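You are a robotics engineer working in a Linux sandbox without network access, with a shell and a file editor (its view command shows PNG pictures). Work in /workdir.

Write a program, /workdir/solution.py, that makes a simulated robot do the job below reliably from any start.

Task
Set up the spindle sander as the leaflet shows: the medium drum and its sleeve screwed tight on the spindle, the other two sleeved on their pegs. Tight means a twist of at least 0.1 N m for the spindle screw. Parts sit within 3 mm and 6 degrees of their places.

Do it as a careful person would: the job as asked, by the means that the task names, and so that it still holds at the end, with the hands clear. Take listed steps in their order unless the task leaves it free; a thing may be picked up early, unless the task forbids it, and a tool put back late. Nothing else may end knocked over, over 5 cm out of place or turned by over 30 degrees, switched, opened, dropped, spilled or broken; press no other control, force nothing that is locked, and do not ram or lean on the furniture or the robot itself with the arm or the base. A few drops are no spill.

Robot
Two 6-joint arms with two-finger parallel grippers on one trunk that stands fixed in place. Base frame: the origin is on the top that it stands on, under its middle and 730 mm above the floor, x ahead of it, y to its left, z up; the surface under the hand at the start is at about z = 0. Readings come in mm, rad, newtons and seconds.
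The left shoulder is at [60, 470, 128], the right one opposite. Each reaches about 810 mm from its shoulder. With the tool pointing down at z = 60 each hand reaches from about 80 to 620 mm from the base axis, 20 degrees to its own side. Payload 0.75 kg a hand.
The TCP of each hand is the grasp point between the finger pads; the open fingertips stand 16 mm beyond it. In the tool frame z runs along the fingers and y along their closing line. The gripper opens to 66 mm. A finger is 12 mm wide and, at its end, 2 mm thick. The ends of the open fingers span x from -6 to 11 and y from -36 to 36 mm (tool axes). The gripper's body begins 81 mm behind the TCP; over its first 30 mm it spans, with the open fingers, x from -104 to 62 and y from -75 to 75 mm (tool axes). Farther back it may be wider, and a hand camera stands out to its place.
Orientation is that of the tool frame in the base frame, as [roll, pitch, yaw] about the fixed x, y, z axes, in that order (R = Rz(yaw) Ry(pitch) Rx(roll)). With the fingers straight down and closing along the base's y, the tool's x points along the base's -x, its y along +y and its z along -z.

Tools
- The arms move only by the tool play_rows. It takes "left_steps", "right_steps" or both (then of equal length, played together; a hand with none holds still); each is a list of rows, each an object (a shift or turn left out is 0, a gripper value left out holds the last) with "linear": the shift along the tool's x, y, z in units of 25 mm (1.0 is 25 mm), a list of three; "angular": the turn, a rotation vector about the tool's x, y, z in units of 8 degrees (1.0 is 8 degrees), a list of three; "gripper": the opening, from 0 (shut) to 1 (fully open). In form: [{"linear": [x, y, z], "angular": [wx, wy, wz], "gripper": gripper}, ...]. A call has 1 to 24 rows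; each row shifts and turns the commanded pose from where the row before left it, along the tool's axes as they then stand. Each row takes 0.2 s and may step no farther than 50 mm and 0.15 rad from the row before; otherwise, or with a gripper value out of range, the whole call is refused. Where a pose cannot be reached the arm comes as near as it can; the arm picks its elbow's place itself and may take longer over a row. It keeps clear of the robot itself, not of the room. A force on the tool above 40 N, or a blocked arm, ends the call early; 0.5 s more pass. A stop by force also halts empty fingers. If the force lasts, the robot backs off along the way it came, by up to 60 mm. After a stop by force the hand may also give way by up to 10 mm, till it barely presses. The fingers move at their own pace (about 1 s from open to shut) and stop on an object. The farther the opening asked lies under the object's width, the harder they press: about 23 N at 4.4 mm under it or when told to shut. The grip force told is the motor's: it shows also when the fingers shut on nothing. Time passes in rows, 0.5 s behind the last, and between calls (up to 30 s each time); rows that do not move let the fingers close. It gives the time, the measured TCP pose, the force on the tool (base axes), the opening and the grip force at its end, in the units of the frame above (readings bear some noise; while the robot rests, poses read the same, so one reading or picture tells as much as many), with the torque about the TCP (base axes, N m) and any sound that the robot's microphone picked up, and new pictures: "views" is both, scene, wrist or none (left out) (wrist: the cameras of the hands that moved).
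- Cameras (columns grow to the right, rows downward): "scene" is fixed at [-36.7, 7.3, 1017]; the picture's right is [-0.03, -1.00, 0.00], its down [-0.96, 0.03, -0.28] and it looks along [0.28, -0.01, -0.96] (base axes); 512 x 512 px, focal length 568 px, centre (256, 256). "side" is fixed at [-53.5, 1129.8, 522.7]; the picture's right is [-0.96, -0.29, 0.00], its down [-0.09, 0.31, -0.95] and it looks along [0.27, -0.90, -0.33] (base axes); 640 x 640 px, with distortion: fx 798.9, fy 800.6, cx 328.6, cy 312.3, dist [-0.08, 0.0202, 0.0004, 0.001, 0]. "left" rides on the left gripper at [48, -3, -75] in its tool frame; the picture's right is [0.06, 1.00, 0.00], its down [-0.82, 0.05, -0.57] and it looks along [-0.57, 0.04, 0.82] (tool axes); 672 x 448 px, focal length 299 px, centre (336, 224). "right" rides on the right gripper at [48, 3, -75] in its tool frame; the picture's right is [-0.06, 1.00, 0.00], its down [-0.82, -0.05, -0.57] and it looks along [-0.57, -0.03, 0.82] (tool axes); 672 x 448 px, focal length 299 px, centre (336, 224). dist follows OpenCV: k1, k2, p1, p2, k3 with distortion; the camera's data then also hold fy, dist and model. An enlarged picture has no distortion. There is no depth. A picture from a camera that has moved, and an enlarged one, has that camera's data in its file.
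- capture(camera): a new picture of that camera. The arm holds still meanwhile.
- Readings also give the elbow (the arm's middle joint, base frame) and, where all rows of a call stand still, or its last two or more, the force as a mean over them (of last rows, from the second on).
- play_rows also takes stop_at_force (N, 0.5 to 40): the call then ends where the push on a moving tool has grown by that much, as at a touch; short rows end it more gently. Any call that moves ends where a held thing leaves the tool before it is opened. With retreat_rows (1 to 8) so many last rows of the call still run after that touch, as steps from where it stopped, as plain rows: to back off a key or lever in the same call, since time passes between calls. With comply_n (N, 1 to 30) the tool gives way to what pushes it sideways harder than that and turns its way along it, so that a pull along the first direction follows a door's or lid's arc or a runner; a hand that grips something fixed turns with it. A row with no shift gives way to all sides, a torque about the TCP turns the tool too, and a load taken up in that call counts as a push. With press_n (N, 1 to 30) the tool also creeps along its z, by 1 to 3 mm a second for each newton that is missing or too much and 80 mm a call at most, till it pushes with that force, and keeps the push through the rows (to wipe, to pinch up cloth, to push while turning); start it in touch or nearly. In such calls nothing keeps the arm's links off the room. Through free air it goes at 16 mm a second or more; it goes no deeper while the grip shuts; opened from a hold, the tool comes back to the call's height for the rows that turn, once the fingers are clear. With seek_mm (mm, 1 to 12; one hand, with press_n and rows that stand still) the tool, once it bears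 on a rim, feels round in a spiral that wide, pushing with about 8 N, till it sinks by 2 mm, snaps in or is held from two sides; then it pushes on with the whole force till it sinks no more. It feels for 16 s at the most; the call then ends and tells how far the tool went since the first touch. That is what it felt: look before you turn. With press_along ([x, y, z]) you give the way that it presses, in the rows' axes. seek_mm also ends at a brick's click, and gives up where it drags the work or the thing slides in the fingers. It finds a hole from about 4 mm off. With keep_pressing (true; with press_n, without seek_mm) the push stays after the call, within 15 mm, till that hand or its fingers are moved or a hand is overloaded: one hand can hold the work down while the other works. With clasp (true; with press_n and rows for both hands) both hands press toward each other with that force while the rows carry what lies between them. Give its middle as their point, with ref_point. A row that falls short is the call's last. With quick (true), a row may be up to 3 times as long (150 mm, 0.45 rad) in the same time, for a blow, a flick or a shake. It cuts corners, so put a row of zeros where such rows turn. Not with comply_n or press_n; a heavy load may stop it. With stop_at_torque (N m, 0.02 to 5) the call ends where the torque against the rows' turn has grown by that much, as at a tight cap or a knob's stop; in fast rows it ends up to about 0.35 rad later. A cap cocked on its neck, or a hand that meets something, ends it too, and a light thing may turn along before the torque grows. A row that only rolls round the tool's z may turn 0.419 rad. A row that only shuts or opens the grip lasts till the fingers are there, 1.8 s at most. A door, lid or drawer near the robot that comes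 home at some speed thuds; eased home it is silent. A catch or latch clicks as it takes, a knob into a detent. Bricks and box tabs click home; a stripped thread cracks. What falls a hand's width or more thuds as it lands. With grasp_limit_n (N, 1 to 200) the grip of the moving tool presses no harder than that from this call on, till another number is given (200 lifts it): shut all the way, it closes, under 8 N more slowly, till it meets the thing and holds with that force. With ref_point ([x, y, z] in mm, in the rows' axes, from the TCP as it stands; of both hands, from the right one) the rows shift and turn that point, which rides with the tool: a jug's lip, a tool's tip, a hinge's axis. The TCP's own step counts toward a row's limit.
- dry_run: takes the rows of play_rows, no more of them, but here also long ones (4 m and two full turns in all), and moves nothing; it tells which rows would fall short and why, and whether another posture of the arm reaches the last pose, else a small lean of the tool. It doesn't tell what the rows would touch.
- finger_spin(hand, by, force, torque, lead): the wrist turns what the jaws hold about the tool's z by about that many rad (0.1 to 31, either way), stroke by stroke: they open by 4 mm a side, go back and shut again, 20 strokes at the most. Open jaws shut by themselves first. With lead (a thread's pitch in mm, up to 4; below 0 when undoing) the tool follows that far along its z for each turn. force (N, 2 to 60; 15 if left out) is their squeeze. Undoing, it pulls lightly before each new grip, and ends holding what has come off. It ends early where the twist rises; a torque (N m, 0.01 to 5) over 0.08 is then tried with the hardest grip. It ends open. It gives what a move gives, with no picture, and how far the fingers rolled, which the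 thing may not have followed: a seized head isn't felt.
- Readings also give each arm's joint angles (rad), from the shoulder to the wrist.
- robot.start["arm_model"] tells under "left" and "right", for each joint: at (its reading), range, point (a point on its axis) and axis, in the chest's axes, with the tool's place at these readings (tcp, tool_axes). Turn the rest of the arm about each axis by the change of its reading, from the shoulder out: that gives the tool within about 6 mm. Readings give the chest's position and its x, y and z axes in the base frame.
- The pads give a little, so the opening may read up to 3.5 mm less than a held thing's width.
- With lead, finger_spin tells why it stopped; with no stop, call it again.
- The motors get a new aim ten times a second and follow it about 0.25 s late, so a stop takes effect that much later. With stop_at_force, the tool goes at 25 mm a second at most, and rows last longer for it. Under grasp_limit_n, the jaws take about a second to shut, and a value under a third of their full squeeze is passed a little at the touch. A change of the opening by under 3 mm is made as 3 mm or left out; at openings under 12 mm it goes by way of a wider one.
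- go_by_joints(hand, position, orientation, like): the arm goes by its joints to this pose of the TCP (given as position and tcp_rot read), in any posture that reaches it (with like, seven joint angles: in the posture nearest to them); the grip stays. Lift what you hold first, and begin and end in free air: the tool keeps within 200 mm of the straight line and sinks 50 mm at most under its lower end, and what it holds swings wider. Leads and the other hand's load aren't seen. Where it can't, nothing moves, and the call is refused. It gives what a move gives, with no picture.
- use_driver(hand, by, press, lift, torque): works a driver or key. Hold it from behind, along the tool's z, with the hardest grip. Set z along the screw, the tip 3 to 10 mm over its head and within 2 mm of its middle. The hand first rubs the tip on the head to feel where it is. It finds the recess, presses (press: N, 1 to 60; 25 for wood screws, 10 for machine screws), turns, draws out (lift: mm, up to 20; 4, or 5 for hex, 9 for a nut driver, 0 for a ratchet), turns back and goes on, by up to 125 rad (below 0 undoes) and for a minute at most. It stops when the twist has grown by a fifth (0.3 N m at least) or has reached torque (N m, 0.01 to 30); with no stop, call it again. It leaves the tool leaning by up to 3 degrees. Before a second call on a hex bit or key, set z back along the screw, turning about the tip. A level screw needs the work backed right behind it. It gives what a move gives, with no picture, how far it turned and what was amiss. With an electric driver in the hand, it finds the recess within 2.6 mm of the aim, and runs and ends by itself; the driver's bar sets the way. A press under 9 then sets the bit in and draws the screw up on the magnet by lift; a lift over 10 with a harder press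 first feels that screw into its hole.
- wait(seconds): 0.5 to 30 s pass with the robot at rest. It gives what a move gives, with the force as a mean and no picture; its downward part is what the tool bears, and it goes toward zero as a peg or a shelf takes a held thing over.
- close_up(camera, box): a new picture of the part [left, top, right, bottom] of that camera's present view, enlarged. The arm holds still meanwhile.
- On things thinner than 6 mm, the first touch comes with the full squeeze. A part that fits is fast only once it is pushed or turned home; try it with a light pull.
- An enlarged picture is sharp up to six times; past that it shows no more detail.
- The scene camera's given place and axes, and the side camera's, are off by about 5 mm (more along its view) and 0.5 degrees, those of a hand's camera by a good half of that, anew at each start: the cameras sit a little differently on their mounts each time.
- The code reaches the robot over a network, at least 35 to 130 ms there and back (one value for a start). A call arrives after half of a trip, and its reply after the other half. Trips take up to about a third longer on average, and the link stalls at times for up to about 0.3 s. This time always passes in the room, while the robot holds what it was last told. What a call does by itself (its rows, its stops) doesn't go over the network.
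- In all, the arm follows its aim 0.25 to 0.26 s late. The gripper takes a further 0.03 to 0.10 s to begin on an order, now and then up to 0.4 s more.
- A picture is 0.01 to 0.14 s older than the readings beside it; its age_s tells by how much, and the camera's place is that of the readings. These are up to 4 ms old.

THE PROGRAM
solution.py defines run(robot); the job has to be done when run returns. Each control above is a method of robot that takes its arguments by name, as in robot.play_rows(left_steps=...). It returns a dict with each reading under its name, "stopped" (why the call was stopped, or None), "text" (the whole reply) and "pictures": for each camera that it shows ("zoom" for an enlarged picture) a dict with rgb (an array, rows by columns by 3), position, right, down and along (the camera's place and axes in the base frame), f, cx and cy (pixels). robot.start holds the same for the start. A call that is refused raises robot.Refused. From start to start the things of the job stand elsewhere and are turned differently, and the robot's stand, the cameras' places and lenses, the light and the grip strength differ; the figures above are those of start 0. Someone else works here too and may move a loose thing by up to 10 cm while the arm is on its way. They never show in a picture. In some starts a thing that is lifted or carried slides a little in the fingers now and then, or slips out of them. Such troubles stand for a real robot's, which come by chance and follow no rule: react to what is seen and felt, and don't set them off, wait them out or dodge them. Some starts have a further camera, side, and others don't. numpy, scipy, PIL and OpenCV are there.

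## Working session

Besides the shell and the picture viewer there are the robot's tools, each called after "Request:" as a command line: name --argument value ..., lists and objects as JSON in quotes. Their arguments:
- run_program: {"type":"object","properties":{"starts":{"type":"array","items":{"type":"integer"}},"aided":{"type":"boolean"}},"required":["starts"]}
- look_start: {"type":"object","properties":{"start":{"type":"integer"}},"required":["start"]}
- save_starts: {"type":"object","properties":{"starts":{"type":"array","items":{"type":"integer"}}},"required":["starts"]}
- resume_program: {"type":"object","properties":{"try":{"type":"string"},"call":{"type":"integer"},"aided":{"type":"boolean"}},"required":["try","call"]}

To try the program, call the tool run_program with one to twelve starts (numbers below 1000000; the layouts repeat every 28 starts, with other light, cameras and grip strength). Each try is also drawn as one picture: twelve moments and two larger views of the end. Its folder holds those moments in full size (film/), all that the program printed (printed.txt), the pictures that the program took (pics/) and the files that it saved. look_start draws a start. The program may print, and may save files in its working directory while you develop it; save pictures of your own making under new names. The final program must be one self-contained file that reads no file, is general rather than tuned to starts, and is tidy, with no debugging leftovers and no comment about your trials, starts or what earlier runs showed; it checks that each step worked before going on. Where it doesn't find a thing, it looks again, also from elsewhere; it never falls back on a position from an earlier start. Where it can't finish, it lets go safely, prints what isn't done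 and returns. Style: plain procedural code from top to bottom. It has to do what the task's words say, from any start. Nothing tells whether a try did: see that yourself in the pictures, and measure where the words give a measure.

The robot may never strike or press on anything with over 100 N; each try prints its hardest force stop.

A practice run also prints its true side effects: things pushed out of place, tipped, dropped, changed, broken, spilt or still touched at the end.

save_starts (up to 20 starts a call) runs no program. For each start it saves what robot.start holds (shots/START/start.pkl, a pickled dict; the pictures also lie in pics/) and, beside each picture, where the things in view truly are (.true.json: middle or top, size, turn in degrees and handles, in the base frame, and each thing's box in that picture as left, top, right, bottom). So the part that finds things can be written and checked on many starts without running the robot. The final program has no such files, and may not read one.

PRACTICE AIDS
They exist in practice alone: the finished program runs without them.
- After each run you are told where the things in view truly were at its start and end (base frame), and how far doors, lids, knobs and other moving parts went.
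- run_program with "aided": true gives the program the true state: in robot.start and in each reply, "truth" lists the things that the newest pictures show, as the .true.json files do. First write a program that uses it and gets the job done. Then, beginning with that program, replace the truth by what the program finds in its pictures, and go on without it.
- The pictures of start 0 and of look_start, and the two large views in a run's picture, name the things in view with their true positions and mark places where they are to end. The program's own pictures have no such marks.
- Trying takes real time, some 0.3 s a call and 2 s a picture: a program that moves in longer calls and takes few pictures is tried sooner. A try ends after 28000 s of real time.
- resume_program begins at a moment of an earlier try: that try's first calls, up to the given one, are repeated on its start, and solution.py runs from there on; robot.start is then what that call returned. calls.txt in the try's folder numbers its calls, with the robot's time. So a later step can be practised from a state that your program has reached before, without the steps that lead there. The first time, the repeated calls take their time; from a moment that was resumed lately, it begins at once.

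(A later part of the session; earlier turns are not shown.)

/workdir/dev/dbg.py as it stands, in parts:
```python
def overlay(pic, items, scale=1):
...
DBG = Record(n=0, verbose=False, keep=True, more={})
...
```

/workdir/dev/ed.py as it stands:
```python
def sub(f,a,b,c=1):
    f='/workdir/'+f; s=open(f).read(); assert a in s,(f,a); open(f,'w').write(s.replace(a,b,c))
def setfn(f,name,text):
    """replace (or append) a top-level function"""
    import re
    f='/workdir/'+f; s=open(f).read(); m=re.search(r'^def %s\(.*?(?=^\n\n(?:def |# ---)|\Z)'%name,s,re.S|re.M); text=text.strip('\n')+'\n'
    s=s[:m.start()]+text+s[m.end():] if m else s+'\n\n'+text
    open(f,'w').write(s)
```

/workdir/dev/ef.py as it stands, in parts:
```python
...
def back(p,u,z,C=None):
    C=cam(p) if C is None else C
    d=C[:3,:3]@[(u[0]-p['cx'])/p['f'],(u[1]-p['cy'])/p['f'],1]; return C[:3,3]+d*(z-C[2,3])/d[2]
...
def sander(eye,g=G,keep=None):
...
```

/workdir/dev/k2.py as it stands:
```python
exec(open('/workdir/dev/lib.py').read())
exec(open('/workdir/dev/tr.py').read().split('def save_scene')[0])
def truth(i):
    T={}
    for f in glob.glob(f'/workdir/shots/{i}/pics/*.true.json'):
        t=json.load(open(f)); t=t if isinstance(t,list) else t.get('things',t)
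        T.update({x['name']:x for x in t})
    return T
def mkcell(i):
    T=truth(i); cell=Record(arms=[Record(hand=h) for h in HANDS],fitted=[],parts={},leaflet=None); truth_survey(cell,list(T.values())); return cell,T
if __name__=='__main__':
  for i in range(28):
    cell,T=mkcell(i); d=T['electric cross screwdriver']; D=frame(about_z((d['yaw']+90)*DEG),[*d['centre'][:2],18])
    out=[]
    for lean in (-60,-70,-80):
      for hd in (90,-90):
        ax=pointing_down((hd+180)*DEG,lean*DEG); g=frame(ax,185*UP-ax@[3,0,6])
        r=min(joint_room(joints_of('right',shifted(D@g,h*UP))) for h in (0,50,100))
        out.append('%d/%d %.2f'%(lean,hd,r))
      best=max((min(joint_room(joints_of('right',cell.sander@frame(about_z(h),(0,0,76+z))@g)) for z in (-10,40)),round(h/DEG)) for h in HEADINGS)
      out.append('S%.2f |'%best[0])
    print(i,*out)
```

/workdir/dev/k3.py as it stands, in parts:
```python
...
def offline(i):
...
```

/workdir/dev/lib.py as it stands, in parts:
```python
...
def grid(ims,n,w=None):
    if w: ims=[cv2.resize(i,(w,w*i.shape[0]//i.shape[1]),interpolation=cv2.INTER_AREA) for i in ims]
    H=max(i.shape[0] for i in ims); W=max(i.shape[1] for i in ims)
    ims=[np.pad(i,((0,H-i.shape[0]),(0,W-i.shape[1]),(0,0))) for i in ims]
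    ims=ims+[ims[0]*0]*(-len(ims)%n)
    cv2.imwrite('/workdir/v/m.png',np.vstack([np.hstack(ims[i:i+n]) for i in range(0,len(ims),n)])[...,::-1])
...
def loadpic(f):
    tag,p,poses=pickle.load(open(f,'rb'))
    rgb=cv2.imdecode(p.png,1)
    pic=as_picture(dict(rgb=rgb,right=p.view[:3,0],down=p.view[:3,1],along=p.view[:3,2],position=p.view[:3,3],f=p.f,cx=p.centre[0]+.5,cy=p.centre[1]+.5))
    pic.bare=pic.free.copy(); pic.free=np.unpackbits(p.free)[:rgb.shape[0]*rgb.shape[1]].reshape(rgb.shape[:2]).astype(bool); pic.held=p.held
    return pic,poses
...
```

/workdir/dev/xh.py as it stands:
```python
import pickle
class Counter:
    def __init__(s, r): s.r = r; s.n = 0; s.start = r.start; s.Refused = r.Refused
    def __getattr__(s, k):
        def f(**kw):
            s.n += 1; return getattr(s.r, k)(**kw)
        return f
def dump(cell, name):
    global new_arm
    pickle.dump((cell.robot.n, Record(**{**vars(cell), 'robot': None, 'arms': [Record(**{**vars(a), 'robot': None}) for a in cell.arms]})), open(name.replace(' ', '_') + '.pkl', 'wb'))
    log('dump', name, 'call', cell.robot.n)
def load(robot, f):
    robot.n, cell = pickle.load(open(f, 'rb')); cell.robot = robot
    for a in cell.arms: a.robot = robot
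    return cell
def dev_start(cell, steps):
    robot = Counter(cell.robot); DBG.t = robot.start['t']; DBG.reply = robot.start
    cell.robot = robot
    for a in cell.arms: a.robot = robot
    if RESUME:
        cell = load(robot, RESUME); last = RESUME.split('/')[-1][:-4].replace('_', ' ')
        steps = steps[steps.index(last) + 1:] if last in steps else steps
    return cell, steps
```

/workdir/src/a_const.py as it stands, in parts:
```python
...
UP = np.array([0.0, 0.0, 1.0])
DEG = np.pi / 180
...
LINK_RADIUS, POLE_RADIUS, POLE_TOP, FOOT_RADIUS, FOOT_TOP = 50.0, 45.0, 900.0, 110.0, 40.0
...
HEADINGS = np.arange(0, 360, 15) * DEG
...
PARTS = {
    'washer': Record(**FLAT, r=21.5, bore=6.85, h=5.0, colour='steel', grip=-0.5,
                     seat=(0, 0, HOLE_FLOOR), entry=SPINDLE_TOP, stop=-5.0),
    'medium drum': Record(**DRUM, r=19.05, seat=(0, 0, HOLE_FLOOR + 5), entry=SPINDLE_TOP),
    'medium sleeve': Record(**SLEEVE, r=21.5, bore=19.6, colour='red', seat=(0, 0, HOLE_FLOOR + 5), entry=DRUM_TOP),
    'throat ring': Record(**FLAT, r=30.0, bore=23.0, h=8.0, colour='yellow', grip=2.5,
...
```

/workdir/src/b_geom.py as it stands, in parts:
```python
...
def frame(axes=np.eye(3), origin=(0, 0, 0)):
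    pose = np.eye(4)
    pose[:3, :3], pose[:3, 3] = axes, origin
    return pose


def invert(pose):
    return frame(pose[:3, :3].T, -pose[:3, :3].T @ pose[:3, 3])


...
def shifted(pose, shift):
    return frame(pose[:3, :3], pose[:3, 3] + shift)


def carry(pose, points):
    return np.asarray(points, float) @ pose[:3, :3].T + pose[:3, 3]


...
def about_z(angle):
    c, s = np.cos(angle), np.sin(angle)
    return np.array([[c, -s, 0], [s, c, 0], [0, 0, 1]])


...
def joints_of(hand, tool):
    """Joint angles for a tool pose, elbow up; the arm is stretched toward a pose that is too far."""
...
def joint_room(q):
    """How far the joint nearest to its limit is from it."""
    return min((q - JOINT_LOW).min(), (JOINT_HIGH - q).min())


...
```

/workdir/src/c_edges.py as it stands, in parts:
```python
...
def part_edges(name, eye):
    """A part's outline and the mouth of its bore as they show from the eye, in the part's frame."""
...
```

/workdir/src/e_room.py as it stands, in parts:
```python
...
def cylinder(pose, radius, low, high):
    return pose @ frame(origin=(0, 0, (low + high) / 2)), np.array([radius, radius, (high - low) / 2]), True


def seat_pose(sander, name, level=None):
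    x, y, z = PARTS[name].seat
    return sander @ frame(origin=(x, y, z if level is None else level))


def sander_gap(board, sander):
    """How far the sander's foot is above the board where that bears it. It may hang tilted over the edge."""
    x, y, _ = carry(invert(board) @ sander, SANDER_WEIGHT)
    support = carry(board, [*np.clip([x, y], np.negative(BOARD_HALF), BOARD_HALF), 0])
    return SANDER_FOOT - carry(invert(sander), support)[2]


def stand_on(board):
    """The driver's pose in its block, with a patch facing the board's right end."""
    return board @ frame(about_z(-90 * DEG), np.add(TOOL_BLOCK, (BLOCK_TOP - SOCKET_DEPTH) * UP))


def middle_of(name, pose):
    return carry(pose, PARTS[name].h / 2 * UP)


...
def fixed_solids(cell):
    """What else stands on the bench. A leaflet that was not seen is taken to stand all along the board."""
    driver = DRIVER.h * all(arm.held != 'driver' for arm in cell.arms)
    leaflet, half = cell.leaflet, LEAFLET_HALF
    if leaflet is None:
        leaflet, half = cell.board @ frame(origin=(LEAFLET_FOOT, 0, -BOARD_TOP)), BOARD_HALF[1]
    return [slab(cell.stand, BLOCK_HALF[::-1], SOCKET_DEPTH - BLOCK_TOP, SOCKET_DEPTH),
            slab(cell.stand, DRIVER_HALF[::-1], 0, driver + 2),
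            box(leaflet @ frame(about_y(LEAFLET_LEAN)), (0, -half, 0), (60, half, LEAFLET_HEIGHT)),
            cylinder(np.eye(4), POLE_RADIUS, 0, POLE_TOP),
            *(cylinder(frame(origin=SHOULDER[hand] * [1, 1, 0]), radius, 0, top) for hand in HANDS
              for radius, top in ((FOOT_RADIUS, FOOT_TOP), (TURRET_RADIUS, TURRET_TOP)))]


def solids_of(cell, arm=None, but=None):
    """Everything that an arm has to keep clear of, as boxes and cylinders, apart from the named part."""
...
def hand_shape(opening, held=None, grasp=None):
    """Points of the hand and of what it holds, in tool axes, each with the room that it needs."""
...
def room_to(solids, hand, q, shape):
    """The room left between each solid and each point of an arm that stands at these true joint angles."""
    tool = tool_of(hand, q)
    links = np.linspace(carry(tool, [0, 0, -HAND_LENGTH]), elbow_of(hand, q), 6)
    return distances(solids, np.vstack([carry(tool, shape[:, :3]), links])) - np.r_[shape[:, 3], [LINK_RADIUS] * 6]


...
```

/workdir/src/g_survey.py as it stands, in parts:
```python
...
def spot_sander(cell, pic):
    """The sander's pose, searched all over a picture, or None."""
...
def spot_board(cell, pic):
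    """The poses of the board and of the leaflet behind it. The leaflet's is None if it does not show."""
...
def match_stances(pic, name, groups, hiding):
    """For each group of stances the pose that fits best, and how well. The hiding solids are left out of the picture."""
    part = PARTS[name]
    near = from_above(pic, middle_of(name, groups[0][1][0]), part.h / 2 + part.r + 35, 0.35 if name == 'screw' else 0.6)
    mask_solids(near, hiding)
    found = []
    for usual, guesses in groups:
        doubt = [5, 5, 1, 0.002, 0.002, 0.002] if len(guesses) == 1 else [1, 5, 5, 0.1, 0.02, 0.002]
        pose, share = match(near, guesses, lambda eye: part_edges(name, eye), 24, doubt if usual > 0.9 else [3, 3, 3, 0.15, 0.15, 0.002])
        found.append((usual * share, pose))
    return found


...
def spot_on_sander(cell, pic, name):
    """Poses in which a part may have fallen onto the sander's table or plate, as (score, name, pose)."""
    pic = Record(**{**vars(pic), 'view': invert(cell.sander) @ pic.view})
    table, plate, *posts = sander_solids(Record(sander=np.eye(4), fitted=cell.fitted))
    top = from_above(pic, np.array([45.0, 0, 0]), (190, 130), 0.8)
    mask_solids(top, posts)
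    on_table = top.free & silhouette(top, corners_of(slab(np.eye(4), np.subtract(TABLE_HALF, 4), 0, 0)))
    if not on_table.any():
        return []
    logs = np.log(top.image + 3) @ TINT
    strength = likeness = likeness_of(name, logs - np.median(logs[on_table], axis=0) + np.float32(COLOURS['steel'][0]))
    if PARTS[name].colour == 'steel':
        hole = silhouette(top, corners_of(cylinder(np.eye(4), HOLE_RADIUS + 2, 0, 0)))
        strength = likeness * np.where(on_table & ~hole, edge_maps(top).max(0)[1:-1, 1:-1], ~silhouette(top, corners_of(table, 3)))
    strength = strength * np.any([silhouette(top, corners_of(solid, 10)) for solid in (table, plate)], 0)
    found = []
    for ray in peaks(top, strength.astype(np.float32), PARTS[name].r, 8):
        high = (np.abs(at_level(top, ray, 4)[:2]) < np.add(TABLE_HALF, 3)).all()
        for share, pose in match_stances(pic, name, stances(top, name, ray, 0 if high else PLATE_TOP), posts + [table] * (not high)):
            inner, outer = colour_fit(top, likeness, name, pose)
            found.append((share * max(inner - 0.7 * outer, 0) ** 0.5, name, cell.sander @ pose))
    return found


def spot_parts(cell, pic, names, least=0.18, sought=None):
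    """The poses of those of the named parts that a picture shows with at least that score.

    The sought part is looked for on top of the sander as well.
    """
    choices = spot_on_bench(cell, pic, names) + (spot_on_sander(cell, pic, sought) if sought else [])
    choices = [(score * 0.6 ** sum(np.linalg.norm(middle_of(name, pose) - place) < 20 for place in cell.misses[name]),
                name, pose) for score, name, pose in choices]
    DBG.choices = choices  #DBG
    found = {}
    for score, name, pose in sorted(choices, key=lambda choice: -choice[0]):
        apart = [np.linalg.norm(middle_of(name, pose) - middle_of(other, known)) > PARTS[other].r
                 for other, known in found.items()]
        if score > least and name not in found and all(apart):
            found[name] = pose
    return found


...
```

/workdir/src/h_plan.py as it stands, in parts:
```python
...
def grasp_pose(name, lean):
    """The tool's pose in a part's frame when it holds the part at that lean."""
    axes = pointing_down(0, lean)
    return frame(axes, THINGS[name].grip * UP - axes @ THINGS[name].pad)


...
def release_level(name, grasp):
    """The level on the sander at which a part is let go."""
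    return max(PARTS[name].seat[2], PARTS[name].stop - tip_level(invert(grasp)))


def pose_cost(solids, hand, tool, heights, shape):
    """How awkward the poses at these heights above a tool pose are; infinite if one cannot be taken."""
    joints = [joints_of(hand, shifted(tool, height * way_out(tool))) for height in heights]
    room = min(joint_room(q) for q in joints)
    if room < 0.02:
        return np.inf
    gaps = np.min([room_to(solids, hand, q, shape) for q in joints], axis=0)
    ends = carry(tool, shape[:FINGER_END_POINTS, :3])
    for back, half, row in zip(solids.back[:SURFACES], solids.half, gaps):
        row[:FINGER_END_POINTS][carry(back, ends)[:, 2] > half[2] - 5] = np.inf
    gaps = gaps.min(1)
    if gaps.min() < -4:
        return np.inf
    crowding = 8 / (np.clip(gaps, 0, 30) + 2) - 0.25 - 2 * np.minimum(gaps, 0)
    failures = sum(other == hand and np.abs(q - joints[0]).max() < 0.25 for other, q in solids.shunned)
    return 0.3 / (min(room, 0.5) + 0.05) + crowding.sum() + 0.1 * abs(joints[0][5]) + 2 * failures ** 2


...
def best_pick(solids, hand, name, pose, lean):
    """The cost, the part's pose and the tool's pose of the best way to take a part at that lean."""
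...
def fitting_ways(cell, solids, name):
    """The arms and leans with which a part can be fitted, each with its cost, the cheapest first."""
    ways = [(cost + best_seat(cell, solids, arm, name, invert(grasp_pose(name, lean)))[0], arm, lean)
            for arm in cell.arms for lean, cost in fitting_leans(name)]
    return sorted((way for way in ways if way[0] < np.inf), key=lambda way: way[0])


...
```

```bash
cd /workdir && python3 - <<'E'
exec(open('/workdir/dev/ed.py').read())
sub('src/g_survey.py',"lambda eye: part_edges(name, eye), 24, doubt","lambda eye: part_edges(name, eye), 36 if part.h > 30 else 24, doubt")
sub('src/g_survey.py',"part.h / 2 + part.r + 35","part.h / 2 + part.r + 40")
E
python3 dev/s4.py screw 33 38 50 37
```

```text
33 0.2 [ 286.09 -559.65    4.66] [ 0.99 -0.08  0.15] [234.0, 138.0, 16.0] [ -56.94 -510.12   -7.34]
33 0.2 [104.   -76.27   4.52] [-0.03  0.99  0.15] [234.0, 138.0, 16.0] [-232.55  -24.34   -7.48]
33 0.2 [228.95 133.16  16.62] [-0.45  0.88  0.15] [234.0, 138.0, 16.0] [-104.8   183.39    4.62]
38 0.38 [361.86 305.95  16.68] [0.76 0.63 0.15] [363.0, 305.0, 16.0] [-25.52 319.31   4.68]
38 0.24 [30.21 36.18  4.62] [-0.68  0.72  0.15] [363.0, 305.0, 16.0] [-358.51   51.19   -7.38]
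38 0.16 [546.89 -63.37  16.58] [ 0.26 -0.95  0.15] [363.0, 305.0, 16.0] [157.67 -50.92   4.58]
50 0.31 [234.02 192.53  16.7 ] [-0.84  0.51  0.15] [233.0, 191.0, 16.0] [-88.22 227.05   4.7 ]
50 0.24 [  93.75 -127.91    4.76] [ 0.02 -0.99  0.15] [233.0, 191.0, 16.0] [-233.86  -90.99   -7.24]
50 0.18 [439.05 543.52   4.64] [0.16 0.98 0.15] [233.0, 191.0, 16.0] [122.68 574.54  -7.36]
37 0.3 [504.91 347.84   4.61] [0.7  0.69 0.15] [508.0, 350.0, 4.0] [167.8  312.41  -7.39]
37 0.21 [111.67 -43.78   4.59] [-0.01 -0.99  0.15] [508.0, 350.0, 4.0] [-224.99  -79.66   -7.41]
37 0.18 [312.35 632.12   4.7 ] [ 0.99 -0.04  0.15] [508.0, 350.0, 4.0] [-25.1  596.47  -7.3 ]
```

View /workdir/v/m.png

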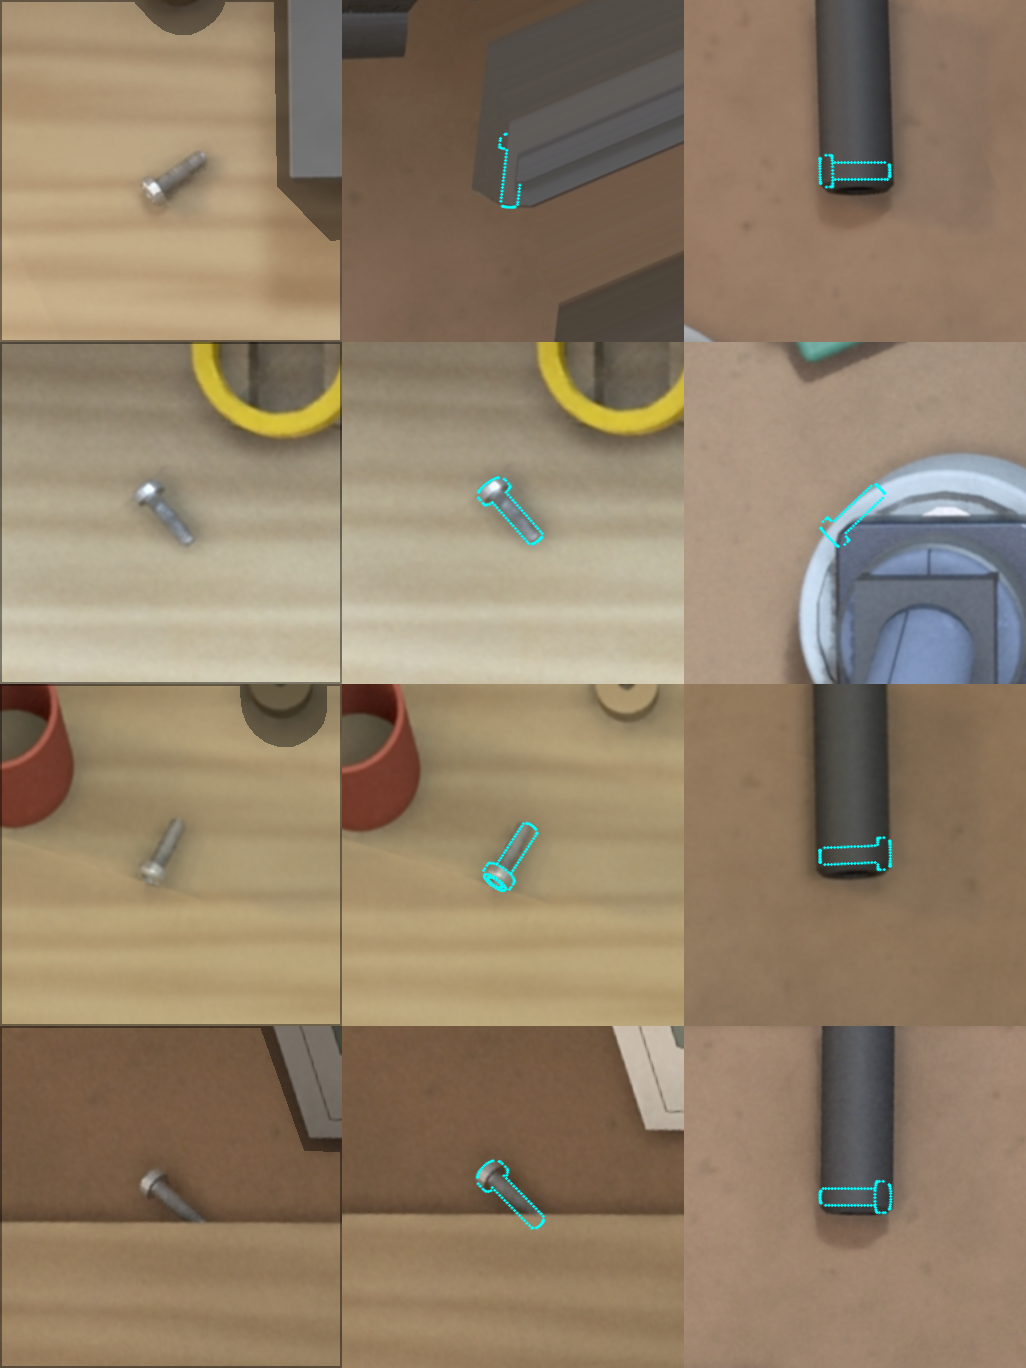

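```bash
cd /workdir && python3 - <<'E'
exec(open('/workdir/dev/ed.py').read())
sub('src/g_survey.py','''        apart = [np.linalg.norm(middle_of(name, pose) - middle_of(other, known)) > PARTS[other].r
                 for other, known in found.items()]
        if score > least and name not in found and all(apart):
''','''        taken = any(covers(other, known, middle_of(name, pose)) for other, known in found.items())
        if score > least and name not in found and not taken:
''')
sub('src/g_survey.py','''def spot_parts(''','''def covers(name, pose, point):
    """Whether a point lies within a part or just beyond its ends."""
    x, y, z = carry(invert(pose), point)
    return np.hypot(x, y) < PARTS[name].r and -10 < z < PARTS[name].h + 10


def spot_parts(''')
sub('src/e_room.py',"cylinder(np.eye(4), POLE_RADIUS, 0, POLE_TOP),","cylinder(np.eye(4), POLE_RADIUS, 0, POLE_TOP), cylinder(np.eye(4), POLE_RADIUS + 20, 0, FOOT_TOP),")
E
cat > dev/s5.py <<'E'
exec(open('/workdir/dev/lib.py').read())
log=lambda *a: None
ims=[]
for f,k in [a.split(':') for a in sys.argv[1:]]:
    pic,_=loadpic(f); names=list(PARTS); k=int(k)
    cell=Record(fitted=names[:k],parts={},arms=[]); cell.misses={n:[] for n in PARTS}; cell.sander=spot_sander(cell,pic)
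    cell.board,cell.leaflet=spot_board(cell,pic); cell.stand=stand_on(cell.board)
    cell.sander=shifted(cell.sander,-sander_gap(cell.board,cell.sander)*UP)
    n=names[k]; found=spot_parts(cell,pic,names[k:],sought=n)
    for c in sorted([c for c in DBG.choices if c[1]==n],key=lambda c:-c[0])[:3]: print(f,n,round(c[0],2),middle_of(n,c[2]),c[2][:3,2])
    top=DBG.top; top.free[:]=True; B=invert(top.view)
    ims.append(overlay(top,[(B@p,lambda e,n=n:part_edges(n,e),True) for n,p in found.items()]))
grid(ims,2,800)
E
python3 dev/s5.py runs/035_start66/bench296.pkl:3 runs/035_start66/bench532.pkl:3 runs/035_start62/bench841.pkl:6 runs/035_start58/bench127.pkl:0
```

```text
runs/035_start66/bench296.pkl throat ring 0.2 [343.63 138.54  53.41] [ 0.27 -0.39  0.88]
runs/035_start66/bench296.pkl throat ring 0.1 [356.25 149.16  34.25] [ 0.53 -0.26  0.81]
runs/035_start66/bench296.pkl throat ring 0.09 [ 218.39 -130.9    27.8 ] [0.86 0.06 0.51]
runs/035_start66/bench532.pkl throat ring 0.17 [343.93 138.66  53.44] [ 0.29 -0.39  0.87]
runs/035_start66/bench532.pkl throat ring 0.09 [363.36 144.57  40.03] [ 0.76 -0.46  0.46]
runs/035_start66/bench532.pkl throat ring 0.08 [351.11 139.9   34.1 ] [-0.03 -0.    1.  ]
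runs/035_start62/bench841.pkl large drum 0.2 [139.2   81.67 102.82] [0.34 0.94 0.04]
runs/035_start62/bench841.pkl large drum 0.18 [107.43  -5.39  98.89] [0.34 0.94 0.03]
runs/035_start62/bench841.pkl large drum 0.16 [235.71  45.69 114.85] [0.34 0.94 0.05]
runs/035_start58/bench127.pkl washer 0.63 [343.18  96.06  14.64] [-0. -0.  1.]
runs/035_start58/bench127.pkl washer 0.41 [344.14  96.46  17.97] [-0.44 -0.12  0.89]
runs/035_start58/bench127.pkl washer 0.26 [301.92 383.52  14.52] [-0. -0.  1.]
```

View /workdir/v/m.png

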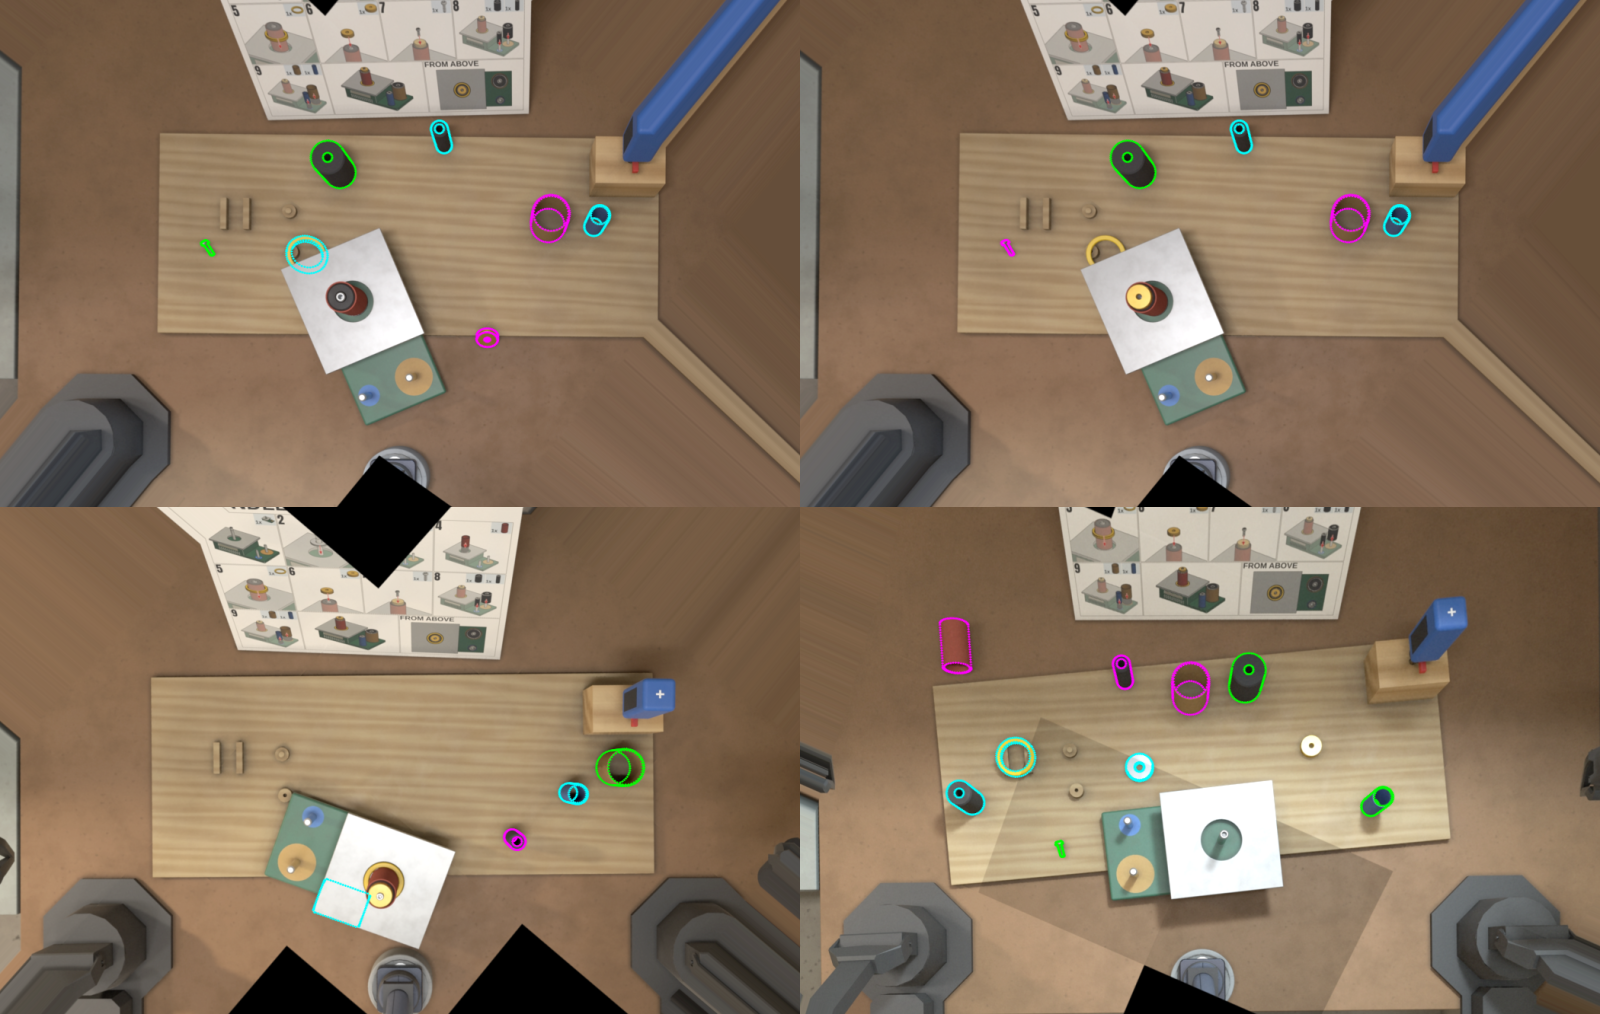

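```bash
cd /workdir && (python3 dev/k3.py $(seq 0 13) > /tmp/k3a.txt 2>&1 & python3 dev/k3.py $(seq 14 27) > /tmp/k3b.txt 2>&1; wait); cat /tmp/k3a.txt /tmp/k3b.txt
```

```text
0 l-8:4 r15:3 l8:3 l0:3 r0:6 l-50:4 r0:1 r0:2 r0:2 r0:3
1 l-8:3 l0:1 l0:2 l0:3 l8:6 l-50:4 r0:1 r0:2 r0:3 r0:3
2 l15:5 l8:3 l-52:11 l0:3 r0:4 l-50:4 r15:3 l0:2 l15:4 r-30:7
3 l-8:4 l0:2 l22:5 l0:3 r-15:9 r0:18>(273,-249)r-50:4[1s] r0:1 r-30:6 r0:2 r0:3
4 l-8:4 l8:2 l8:3 l0:3 r0:4 l-90:10>(482,271)l-50:4[2s] l22:4 l15:4 r-30:6 r0:3
5 l8:4 l15:3 l15:4 l0:3 r0:6 l-62:5 r0:1 r75:14>(316,-407)r0:2[9s] r0:2 r0:3
6 l-8:4 l0:2 l8:3 l0:3 r0:5 l-50:4 l-45:6 r-30:6 r-30:9>(367,38)l0:2[4s] r-30:8
7 NONE l0:2 l0:3 l0:3 r30:14 l-90:10>(451,283)l-50:3[3s] r15:3 l8:3 r0:3 r-30:6
8 l-8:4 l15:3 l22:5 l8:4 r-15:9 l45:22>(298,202)l-50:4[1s] r0:1 r0:2 r0:3 r60:10>(347,-324)r0:3[5s]
9 NONE l0:2 l8:3 l0:3 r-22:11 l-42:8 r0:2 r75:15>(218,-145)r0:2[12s] r0:2 r0:3
10 l-15:5 r-30:5 l0:2 l0:3 r-15:8 l-50:4 l8:2 r22:6 r0:3 r8:6
11 l0:10>(197,44)r-8:4[6s] l-30:6 r8:3 l22:8 r0:6 l-105:12>(398,23)r-50:4[3s] r0:3 r0:2 r0:3 r8:4
12 l-8:4 l15:3 l15:4 l0:3 r-8:8 l-50:4 r0:1 r0:2 r0:2 r0:3
13 l0:10>(343,-17)r-8:4[5s] l-45:6 l-30:7 l-30:8 r0:5 r-58:6 r0:1 l30:5 r0:3 r0:3
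14 l15:5 r22:4 l22:5 l15:6 r0:5 l-50:4 r0:1 r0:2 r0:2 r0:3
15 l-8:3 l0:2 l0:2 l0:3 r-15:9 l-50:4 r0:1 r0:2 r0:2 r0:3
16 l-8:4 l0:2 l8:3 l0:3 r-22:12 r15:17>(431,-156)r-50:4[1s] r0:1 r0:2 r8:3 r0:3
17 NONE l0:2 l22:4 l0:3 r-30:11 l-58:6 r0:1 r-60:14 r0:3 r8:5
18 r45:14>(314,-384)r-8:4[4s] l-30:5 l-30:6 l-22:7 r0:5 r-46:13 r0:1 r8:3 r0:3 l15:4
19 l15:11>(219,105)r-8:5[5s] r22:4 r22:5 l15:6 r0:4 l-50:4 l22:5 r0:2 r0:3 r8:3
20 l22:6 l-30:5 l-30:6 l-15:6 r-30:12 l90:10>(468,196)l-50:4[3s] r0:1 r15:4 r0:3 r15:5
21 l-8:4 l8:2 l8:3 l0:3 r0:5 r-50:5 r0:1 r0:2 r0:2 r8:4
22 l0:2 l-60:9 l8:3 l0:3 r-8:7 l-58:5 r0:1 r-60:9 r0:3 r0:3
23 l0:11>(383,14)r-8:4[4s] l-45:6 l-45:7 l-30:8 r15:8 l90:10>(241,183)r-50:4[4s] l0:1 l8:3 r0:3 r-30:7
24 l-8:5 l22:4 l22:5 l15:5 r0:5 r-50:5 r0:4 r0:2 r0:2 r22:5
25 NONE l-30:4 l-30:5 l-15:6 r0:4 r-15:20>(263,-279)r-50:4[1s] l8:2 r15:4 r0:3 r75:20>(416,87)l0:3[4s]
26 l0:10>(225,-38)r-8:3[5s] l0:7>(264,3)r0:1[1s] r-30:6 l0:8>(244,2)r0:3[6s] r0:5 l-75:9>(296,3)r-50:3[2s] r0:2 r15:4 r0:3 r22:5
27 l-8:4 l15:3 l15:4 l0:4 r0:6 l-50:4 r0:2 r0:2 r15:5 r0:3
```

```bash
cd /workdir && cat dev/k4.py; cat > /tmp/t.py <<'E'
__name__='x'
exec(open('/workdir/dev/k3.py').read())
for i in (7,9,17,25):
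    cell=offline(i); n='washer'; solids=solids_of(cell,but=n)
    print(i,cell.parts[n][:3,2:].T.ravel(),carry(invert(cell.board),cell.parts[n][:3,3]),[(round(c,1),a.hand,round(l/DEG)) for c,a,l in fitting_ways(cell,solids,n)][:5])
    print([ (a.hand,l,round(best_pick(solids,a.hand,n,cell.parts[n],l*DEG)[0],1)) for a in cell.arms for l in (-15,0,15)])
E
python3 /tmp/t.py
```

```text
exec(open('/workdir/dev/k3.py').read().rsplit("if __name__",1)[0])
for i,n in [(3,'screw'),(8,'screw'),(16,'screw'),(11,'screw'),(25,'screw'),(5,'small drum'),(17,'small drum'),(25,'small sleeve'),(7,'clamp disc'),(16,'clamp disc'),(17,'clamp disc')]:
    cell=offline(i); p=cell.parts[n]; m=middle_of(n,p)
    for k in list(PARTS)[:list(PARTS).index(n)]: cell.parts.pop(k); cell.fitted.append(k)
    s=solids_of(cell,but=n); pl=plan_move(cell,n)
    names=['bench','board','table','plate','spindle','peg','peg']+cell.fitted+['block','driver','leaflet','pole','foot','foot','st','st','st']+[k for k in cell.parts if k!=n]
    print(i,n,round(pl.cost,1),getattr(pl,'lean',0)/DEG)
    if pl.cost<9: continue
    part=PARTS[n]; shape=hand_shape(opening_for(n)); hand='right'; out=[]
    ends = [p] if n in ('screw', 'clamp disc') else [p, p @ frame(about_y(np.pi), part.h * UP)]
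    for lean in (-90,-75,-60,60,75,90) if n!='clamp disc' else (-30,-15,0,15,30):
      o=[]
      for end in ends:
        dh=np.arctan2(-end[2,1],-end[2,0])
        for h in (dh,dh+np.pi) if end[2,2]<.97 else HEADINGS:
            t=end@frame(about_z(h)); tool=off_the_ground(n,t,t@grasp_pose(n,lean*DEG))
            if tool[2,2]>-.6: continue
            qs=[joints_of(hand,shifted(tool,z*UP)) for z in (0,25,60)]; r=min(map(joint_room,qs)); g=np.min([room_to(s,hand,q,shape) for q in qs],0); g[:4,:16]=99; k=np.unravel_index(g.argmin(),g.shape)
            o.append((g.min()-(r<.02)*100,'r%.2f %s %d #%d'%(r,names[k[0]],g.min(),k[1])))
      out.append('%d: %s'%(lean,[x[1] for x in sorted(o)[::-1][:2]]))
    print('  ',*out)
7 [ -0.    -0.     1.   364.36 243.73  19.89] [ 33.36 188.73   7.89] []
[('left', -15, np.float64(1.2)), ('left', 0, np.float64(1.0)), ('left', 15, np.float64(1.1)), ('right', -15, inf), ('right', 0, inf), ('right', 15, inf)]
9 [ -0.    -0.     1.   372.   224.41  19.97] [ 34.   189.41   7.97] []
[('left', -15, np.float64(1.2)), ('left', 0, np.float64(1.0)), ('left', 15, np.float64(1.1)), ('right', -15, inf), ('right', 0, inf), ('right', 15, inf)]
17 [  0.     0.     1.   426.15 220.33  19.9 ] [ 35.15 188.33   7.9 ] []
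[('left', -15, np.float64(1.1)), ('left', 0, np.float64(1.0)), ('left', 15, np.float64(1.1)), ('right', -15, inf), ('right', 0, inf), ('right', 15, inf)]
25 [  0.    -0.     1.   394.43 195.14  20.11] [ 36.17 186.8    8.11] []
[('left', -15, np.float64(1.0)), ('left', 0, np.float64(0.8)), ('left', 15, np.float64(1.0)), ('right', -15, inf), ('right', 0, inf), ('right', 15, inf)]
```

```bash
cd /workdir && cat > /tmp/t.py <<'E'
__name__='x'
exec(open('/workdir/dev/k3.py').read())
for i in (7,9,17,25,0):
    cell=offline(i); n='washer'; solids=solids_of(cell,but=n); part=PARTS[n]
    print(i,cell.sander[:3,3],cell.sander[:2,2]/DEG,release_level(n,invert(grasp_pose(n,0))))
    for lean in (-8,0,8):
      grasp=invert(grasp_pose(n,lean*DEG)); shape=hand_shape(2*part.r+5); level=release_level(n,grasp); o=[]
      for h in HEADINGS:
        tool=seat_pose(cell.sander,n,level)@frame(about_z(h))@invert(grasp)
        q=joints_of('left',tool); g=room_to(solids,'left',q,shape); k=np.unravel_index(g.argmin(),g.shape)
        o.append((pose_cost(solids,'left',tool,(0,50,100),shape),joint_room(q),g.min(),k, carry(solids.back[2],carry(tool,shape[:16,:3]))[:,2].min()-solids.half[2][2]))
      print(lean,level,sorted(o,key=lambda x:(x[0],-x[1]))[0])
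E
python3 /tmp/t.py
```

```text
7 [291.  100.5  82. ] [1.1  0.68] -4.5
-8 -3.804134495199669 (inf, np.float64(0.8511529891665368), np.float64(-5.0000000000000995), (np.int64(2), np.int64(0)), np.float64(-5.000000000000014))
0 -4.5 (inf, np.float64(0.8279507083181112), np.float64(-5.0000000000000995), (np.int64(2), np.int64(3)), np.float64(-5.000000000000014))
8 -3.804134495199669 (inf, np.float64(0.8557009393633719), np.float64(-4.999999999999986), (np.int64(2), np.int64(6)), np.float64(-5.000000000000014))
9 [298.   80.5  82. ] [ 0.8  -0.29] -4.5
-8 -3.804134495199669 (inf, np.float64(0.8013112061916345), np.float64(-5.000000000000028), (np.int64(2), np.int64(4)), np.float64(-5.000000000000014))
0 -4.5 (inf, np.float64(0.754997358629092), np.float64(-4.999999999999915), (np.int64(2), np.int64(0)), np.float64(-5.000000000000014))
8 -3.804134495199669 (inf, np.float64(0.8218785594440899), np.float64(-5.000000000000128), (np.int64(2), np.int64(6)), np.float64(-5.000000000000014))
17 [351.   77.5  82. ] [0.39 0.39] -4.5
-8 -3.804134495199669 (inf, np.float64(0.7151088846876907), np.float64(-5.000000000000078), (np.int64(2), np.int64(0)), np.float64(-5.000000000000021))
0 -4.5 (inf, np.float64(0.6564439979290612), np.float64(-5.000000000000249), (np.int64(2), np.int64(0)), np.float64(-5.0000000000000355))
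8 -3.804134495199669 (inf, np.float64(0.7404871668404029), np.float64(-4.99999999999995), (np.int64(2), np.int64(2)), np.float64(-5.000000000000021))
25 [236.46 -73.91  82.  ] [-0.06  0.42] -4.5
-8 -3.804134495199669 (inf, np.float64(0.40416480637091357), np.float64(-4.999999999999957), (np.int64(2), np.int64(0)), np.float64(-5.000000000000028))
0 -4.5 (inf, np.float64(0.2205826491748945), np.float64(-5.000000000000668), (np.int64(2), np.int64(0)), np.float64(-5.000000000000028))
8 -3.804134495199669 (inf, np.float64(0.424495424150344), np.float64(-4.999999999999986), (np.int64(2), np.int64(3)), np.float64(-5.000000000000028))
0 [280.17   8.49  82.  ] [0. 0.] -4.5
-8 -3.804134495199669 (np.float64(1.596941459641984), np.float64(0.6114156059410097), np.float64(-5.000000000000256), (np.int64(2), np.int64(0)), np.float64(-4.999999999999986))
0 -4.5 (inf, np.float64(0.571618111522491), np.float64(-4.999999999999844), (np.int64(2), np.int64(0)), np.float64(-5.0))
8 -3.804134495199669 (inf, np.float64(0.6629216942693055), np.float64(-4.999999999999929), (np.int64(2), np.int64(2)), np.float64(-5.0))
```

```bash
cd /workdir && python3 - <<'E'
exec(open('/workdir/dev/ed.py').read())
sub('src/h_plan.py',"> half[2] - 5] = np.inf","> half[2] - 6] = np.inf")
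sub('src/g_survey.py',"share * max(inner - 0.7 * outer, 0) ** 0.5","share * max(inner * (inner - 0.7 * outer), 0) ** 0.5")
E
(python3 dev/k3.py 7 9 17 25 0 11 > /tmp/k3a.txt 2>&1 & python3 dev/k3.py 13 18 19 23 26 > /tmp/k3b.txt 2>&1; wait); cat /tmp/k3a.txt /tmp/k3b.txt | cut -c1-60; echo "RESUME=None" > dev/res.py; python3 build.py dev/res.py dev/xh.py; df -h /workdir | tail -1; du -sh runs
```

```text
7 l0:2 l0:2 l0:3 l0:3 r30:14 l-90:10>(451,283)l-50:3[3s] r15
9 l0:2 l0:2 l8:3 l0:3 r-22:11 l-50:6 r0:2 r75:15>(218,-145)r
17 l0:2 l0:2 l22:4 l0:3 r-30:11 l-58:6 r0:1 r-60:14 r0:3 r8:
25 l15:5 l-30:4 l-30:5 l-15:6 r0:4 r-15:20>(263,-279)r-50:4[
0 l0:2 r15:3 l8:3 l0:3 r0:6 l-50:4 r0:1 r0:2 r0:2 r0:3
11 r22:6 l-30:6 r8:3 l22:8 r0:6 l-105:12>(398,23)r-50:4[3s] 
13 l-30:8 l-45:6 l-30:7 l-30:8 r0:5 r-58:6 r0:1 l30:5 r0:3 r
18 l22:7 l-30:5 l-30:6 l-22:7 r0:5 r-46:13 r0:1 r8:3 r0:3 l1
19 l15:5 r22:4 r22:5 l15:6 r0:4 l-50:4 l22:5 r0:2 r0:3 r8:3
23 l-30:8 l-45:6 l-45:7 l-30:8 r15:8 l90:10>(241,183)r-50:4[
26 l0:8>(264,3)r0:2[1s] l0:7>(264,3)r0:1[1s] r-30:6 l0:8>(24
2122 lines
/dev/vda        252G  3.9G   78G   5% /
2.2G	runs
```

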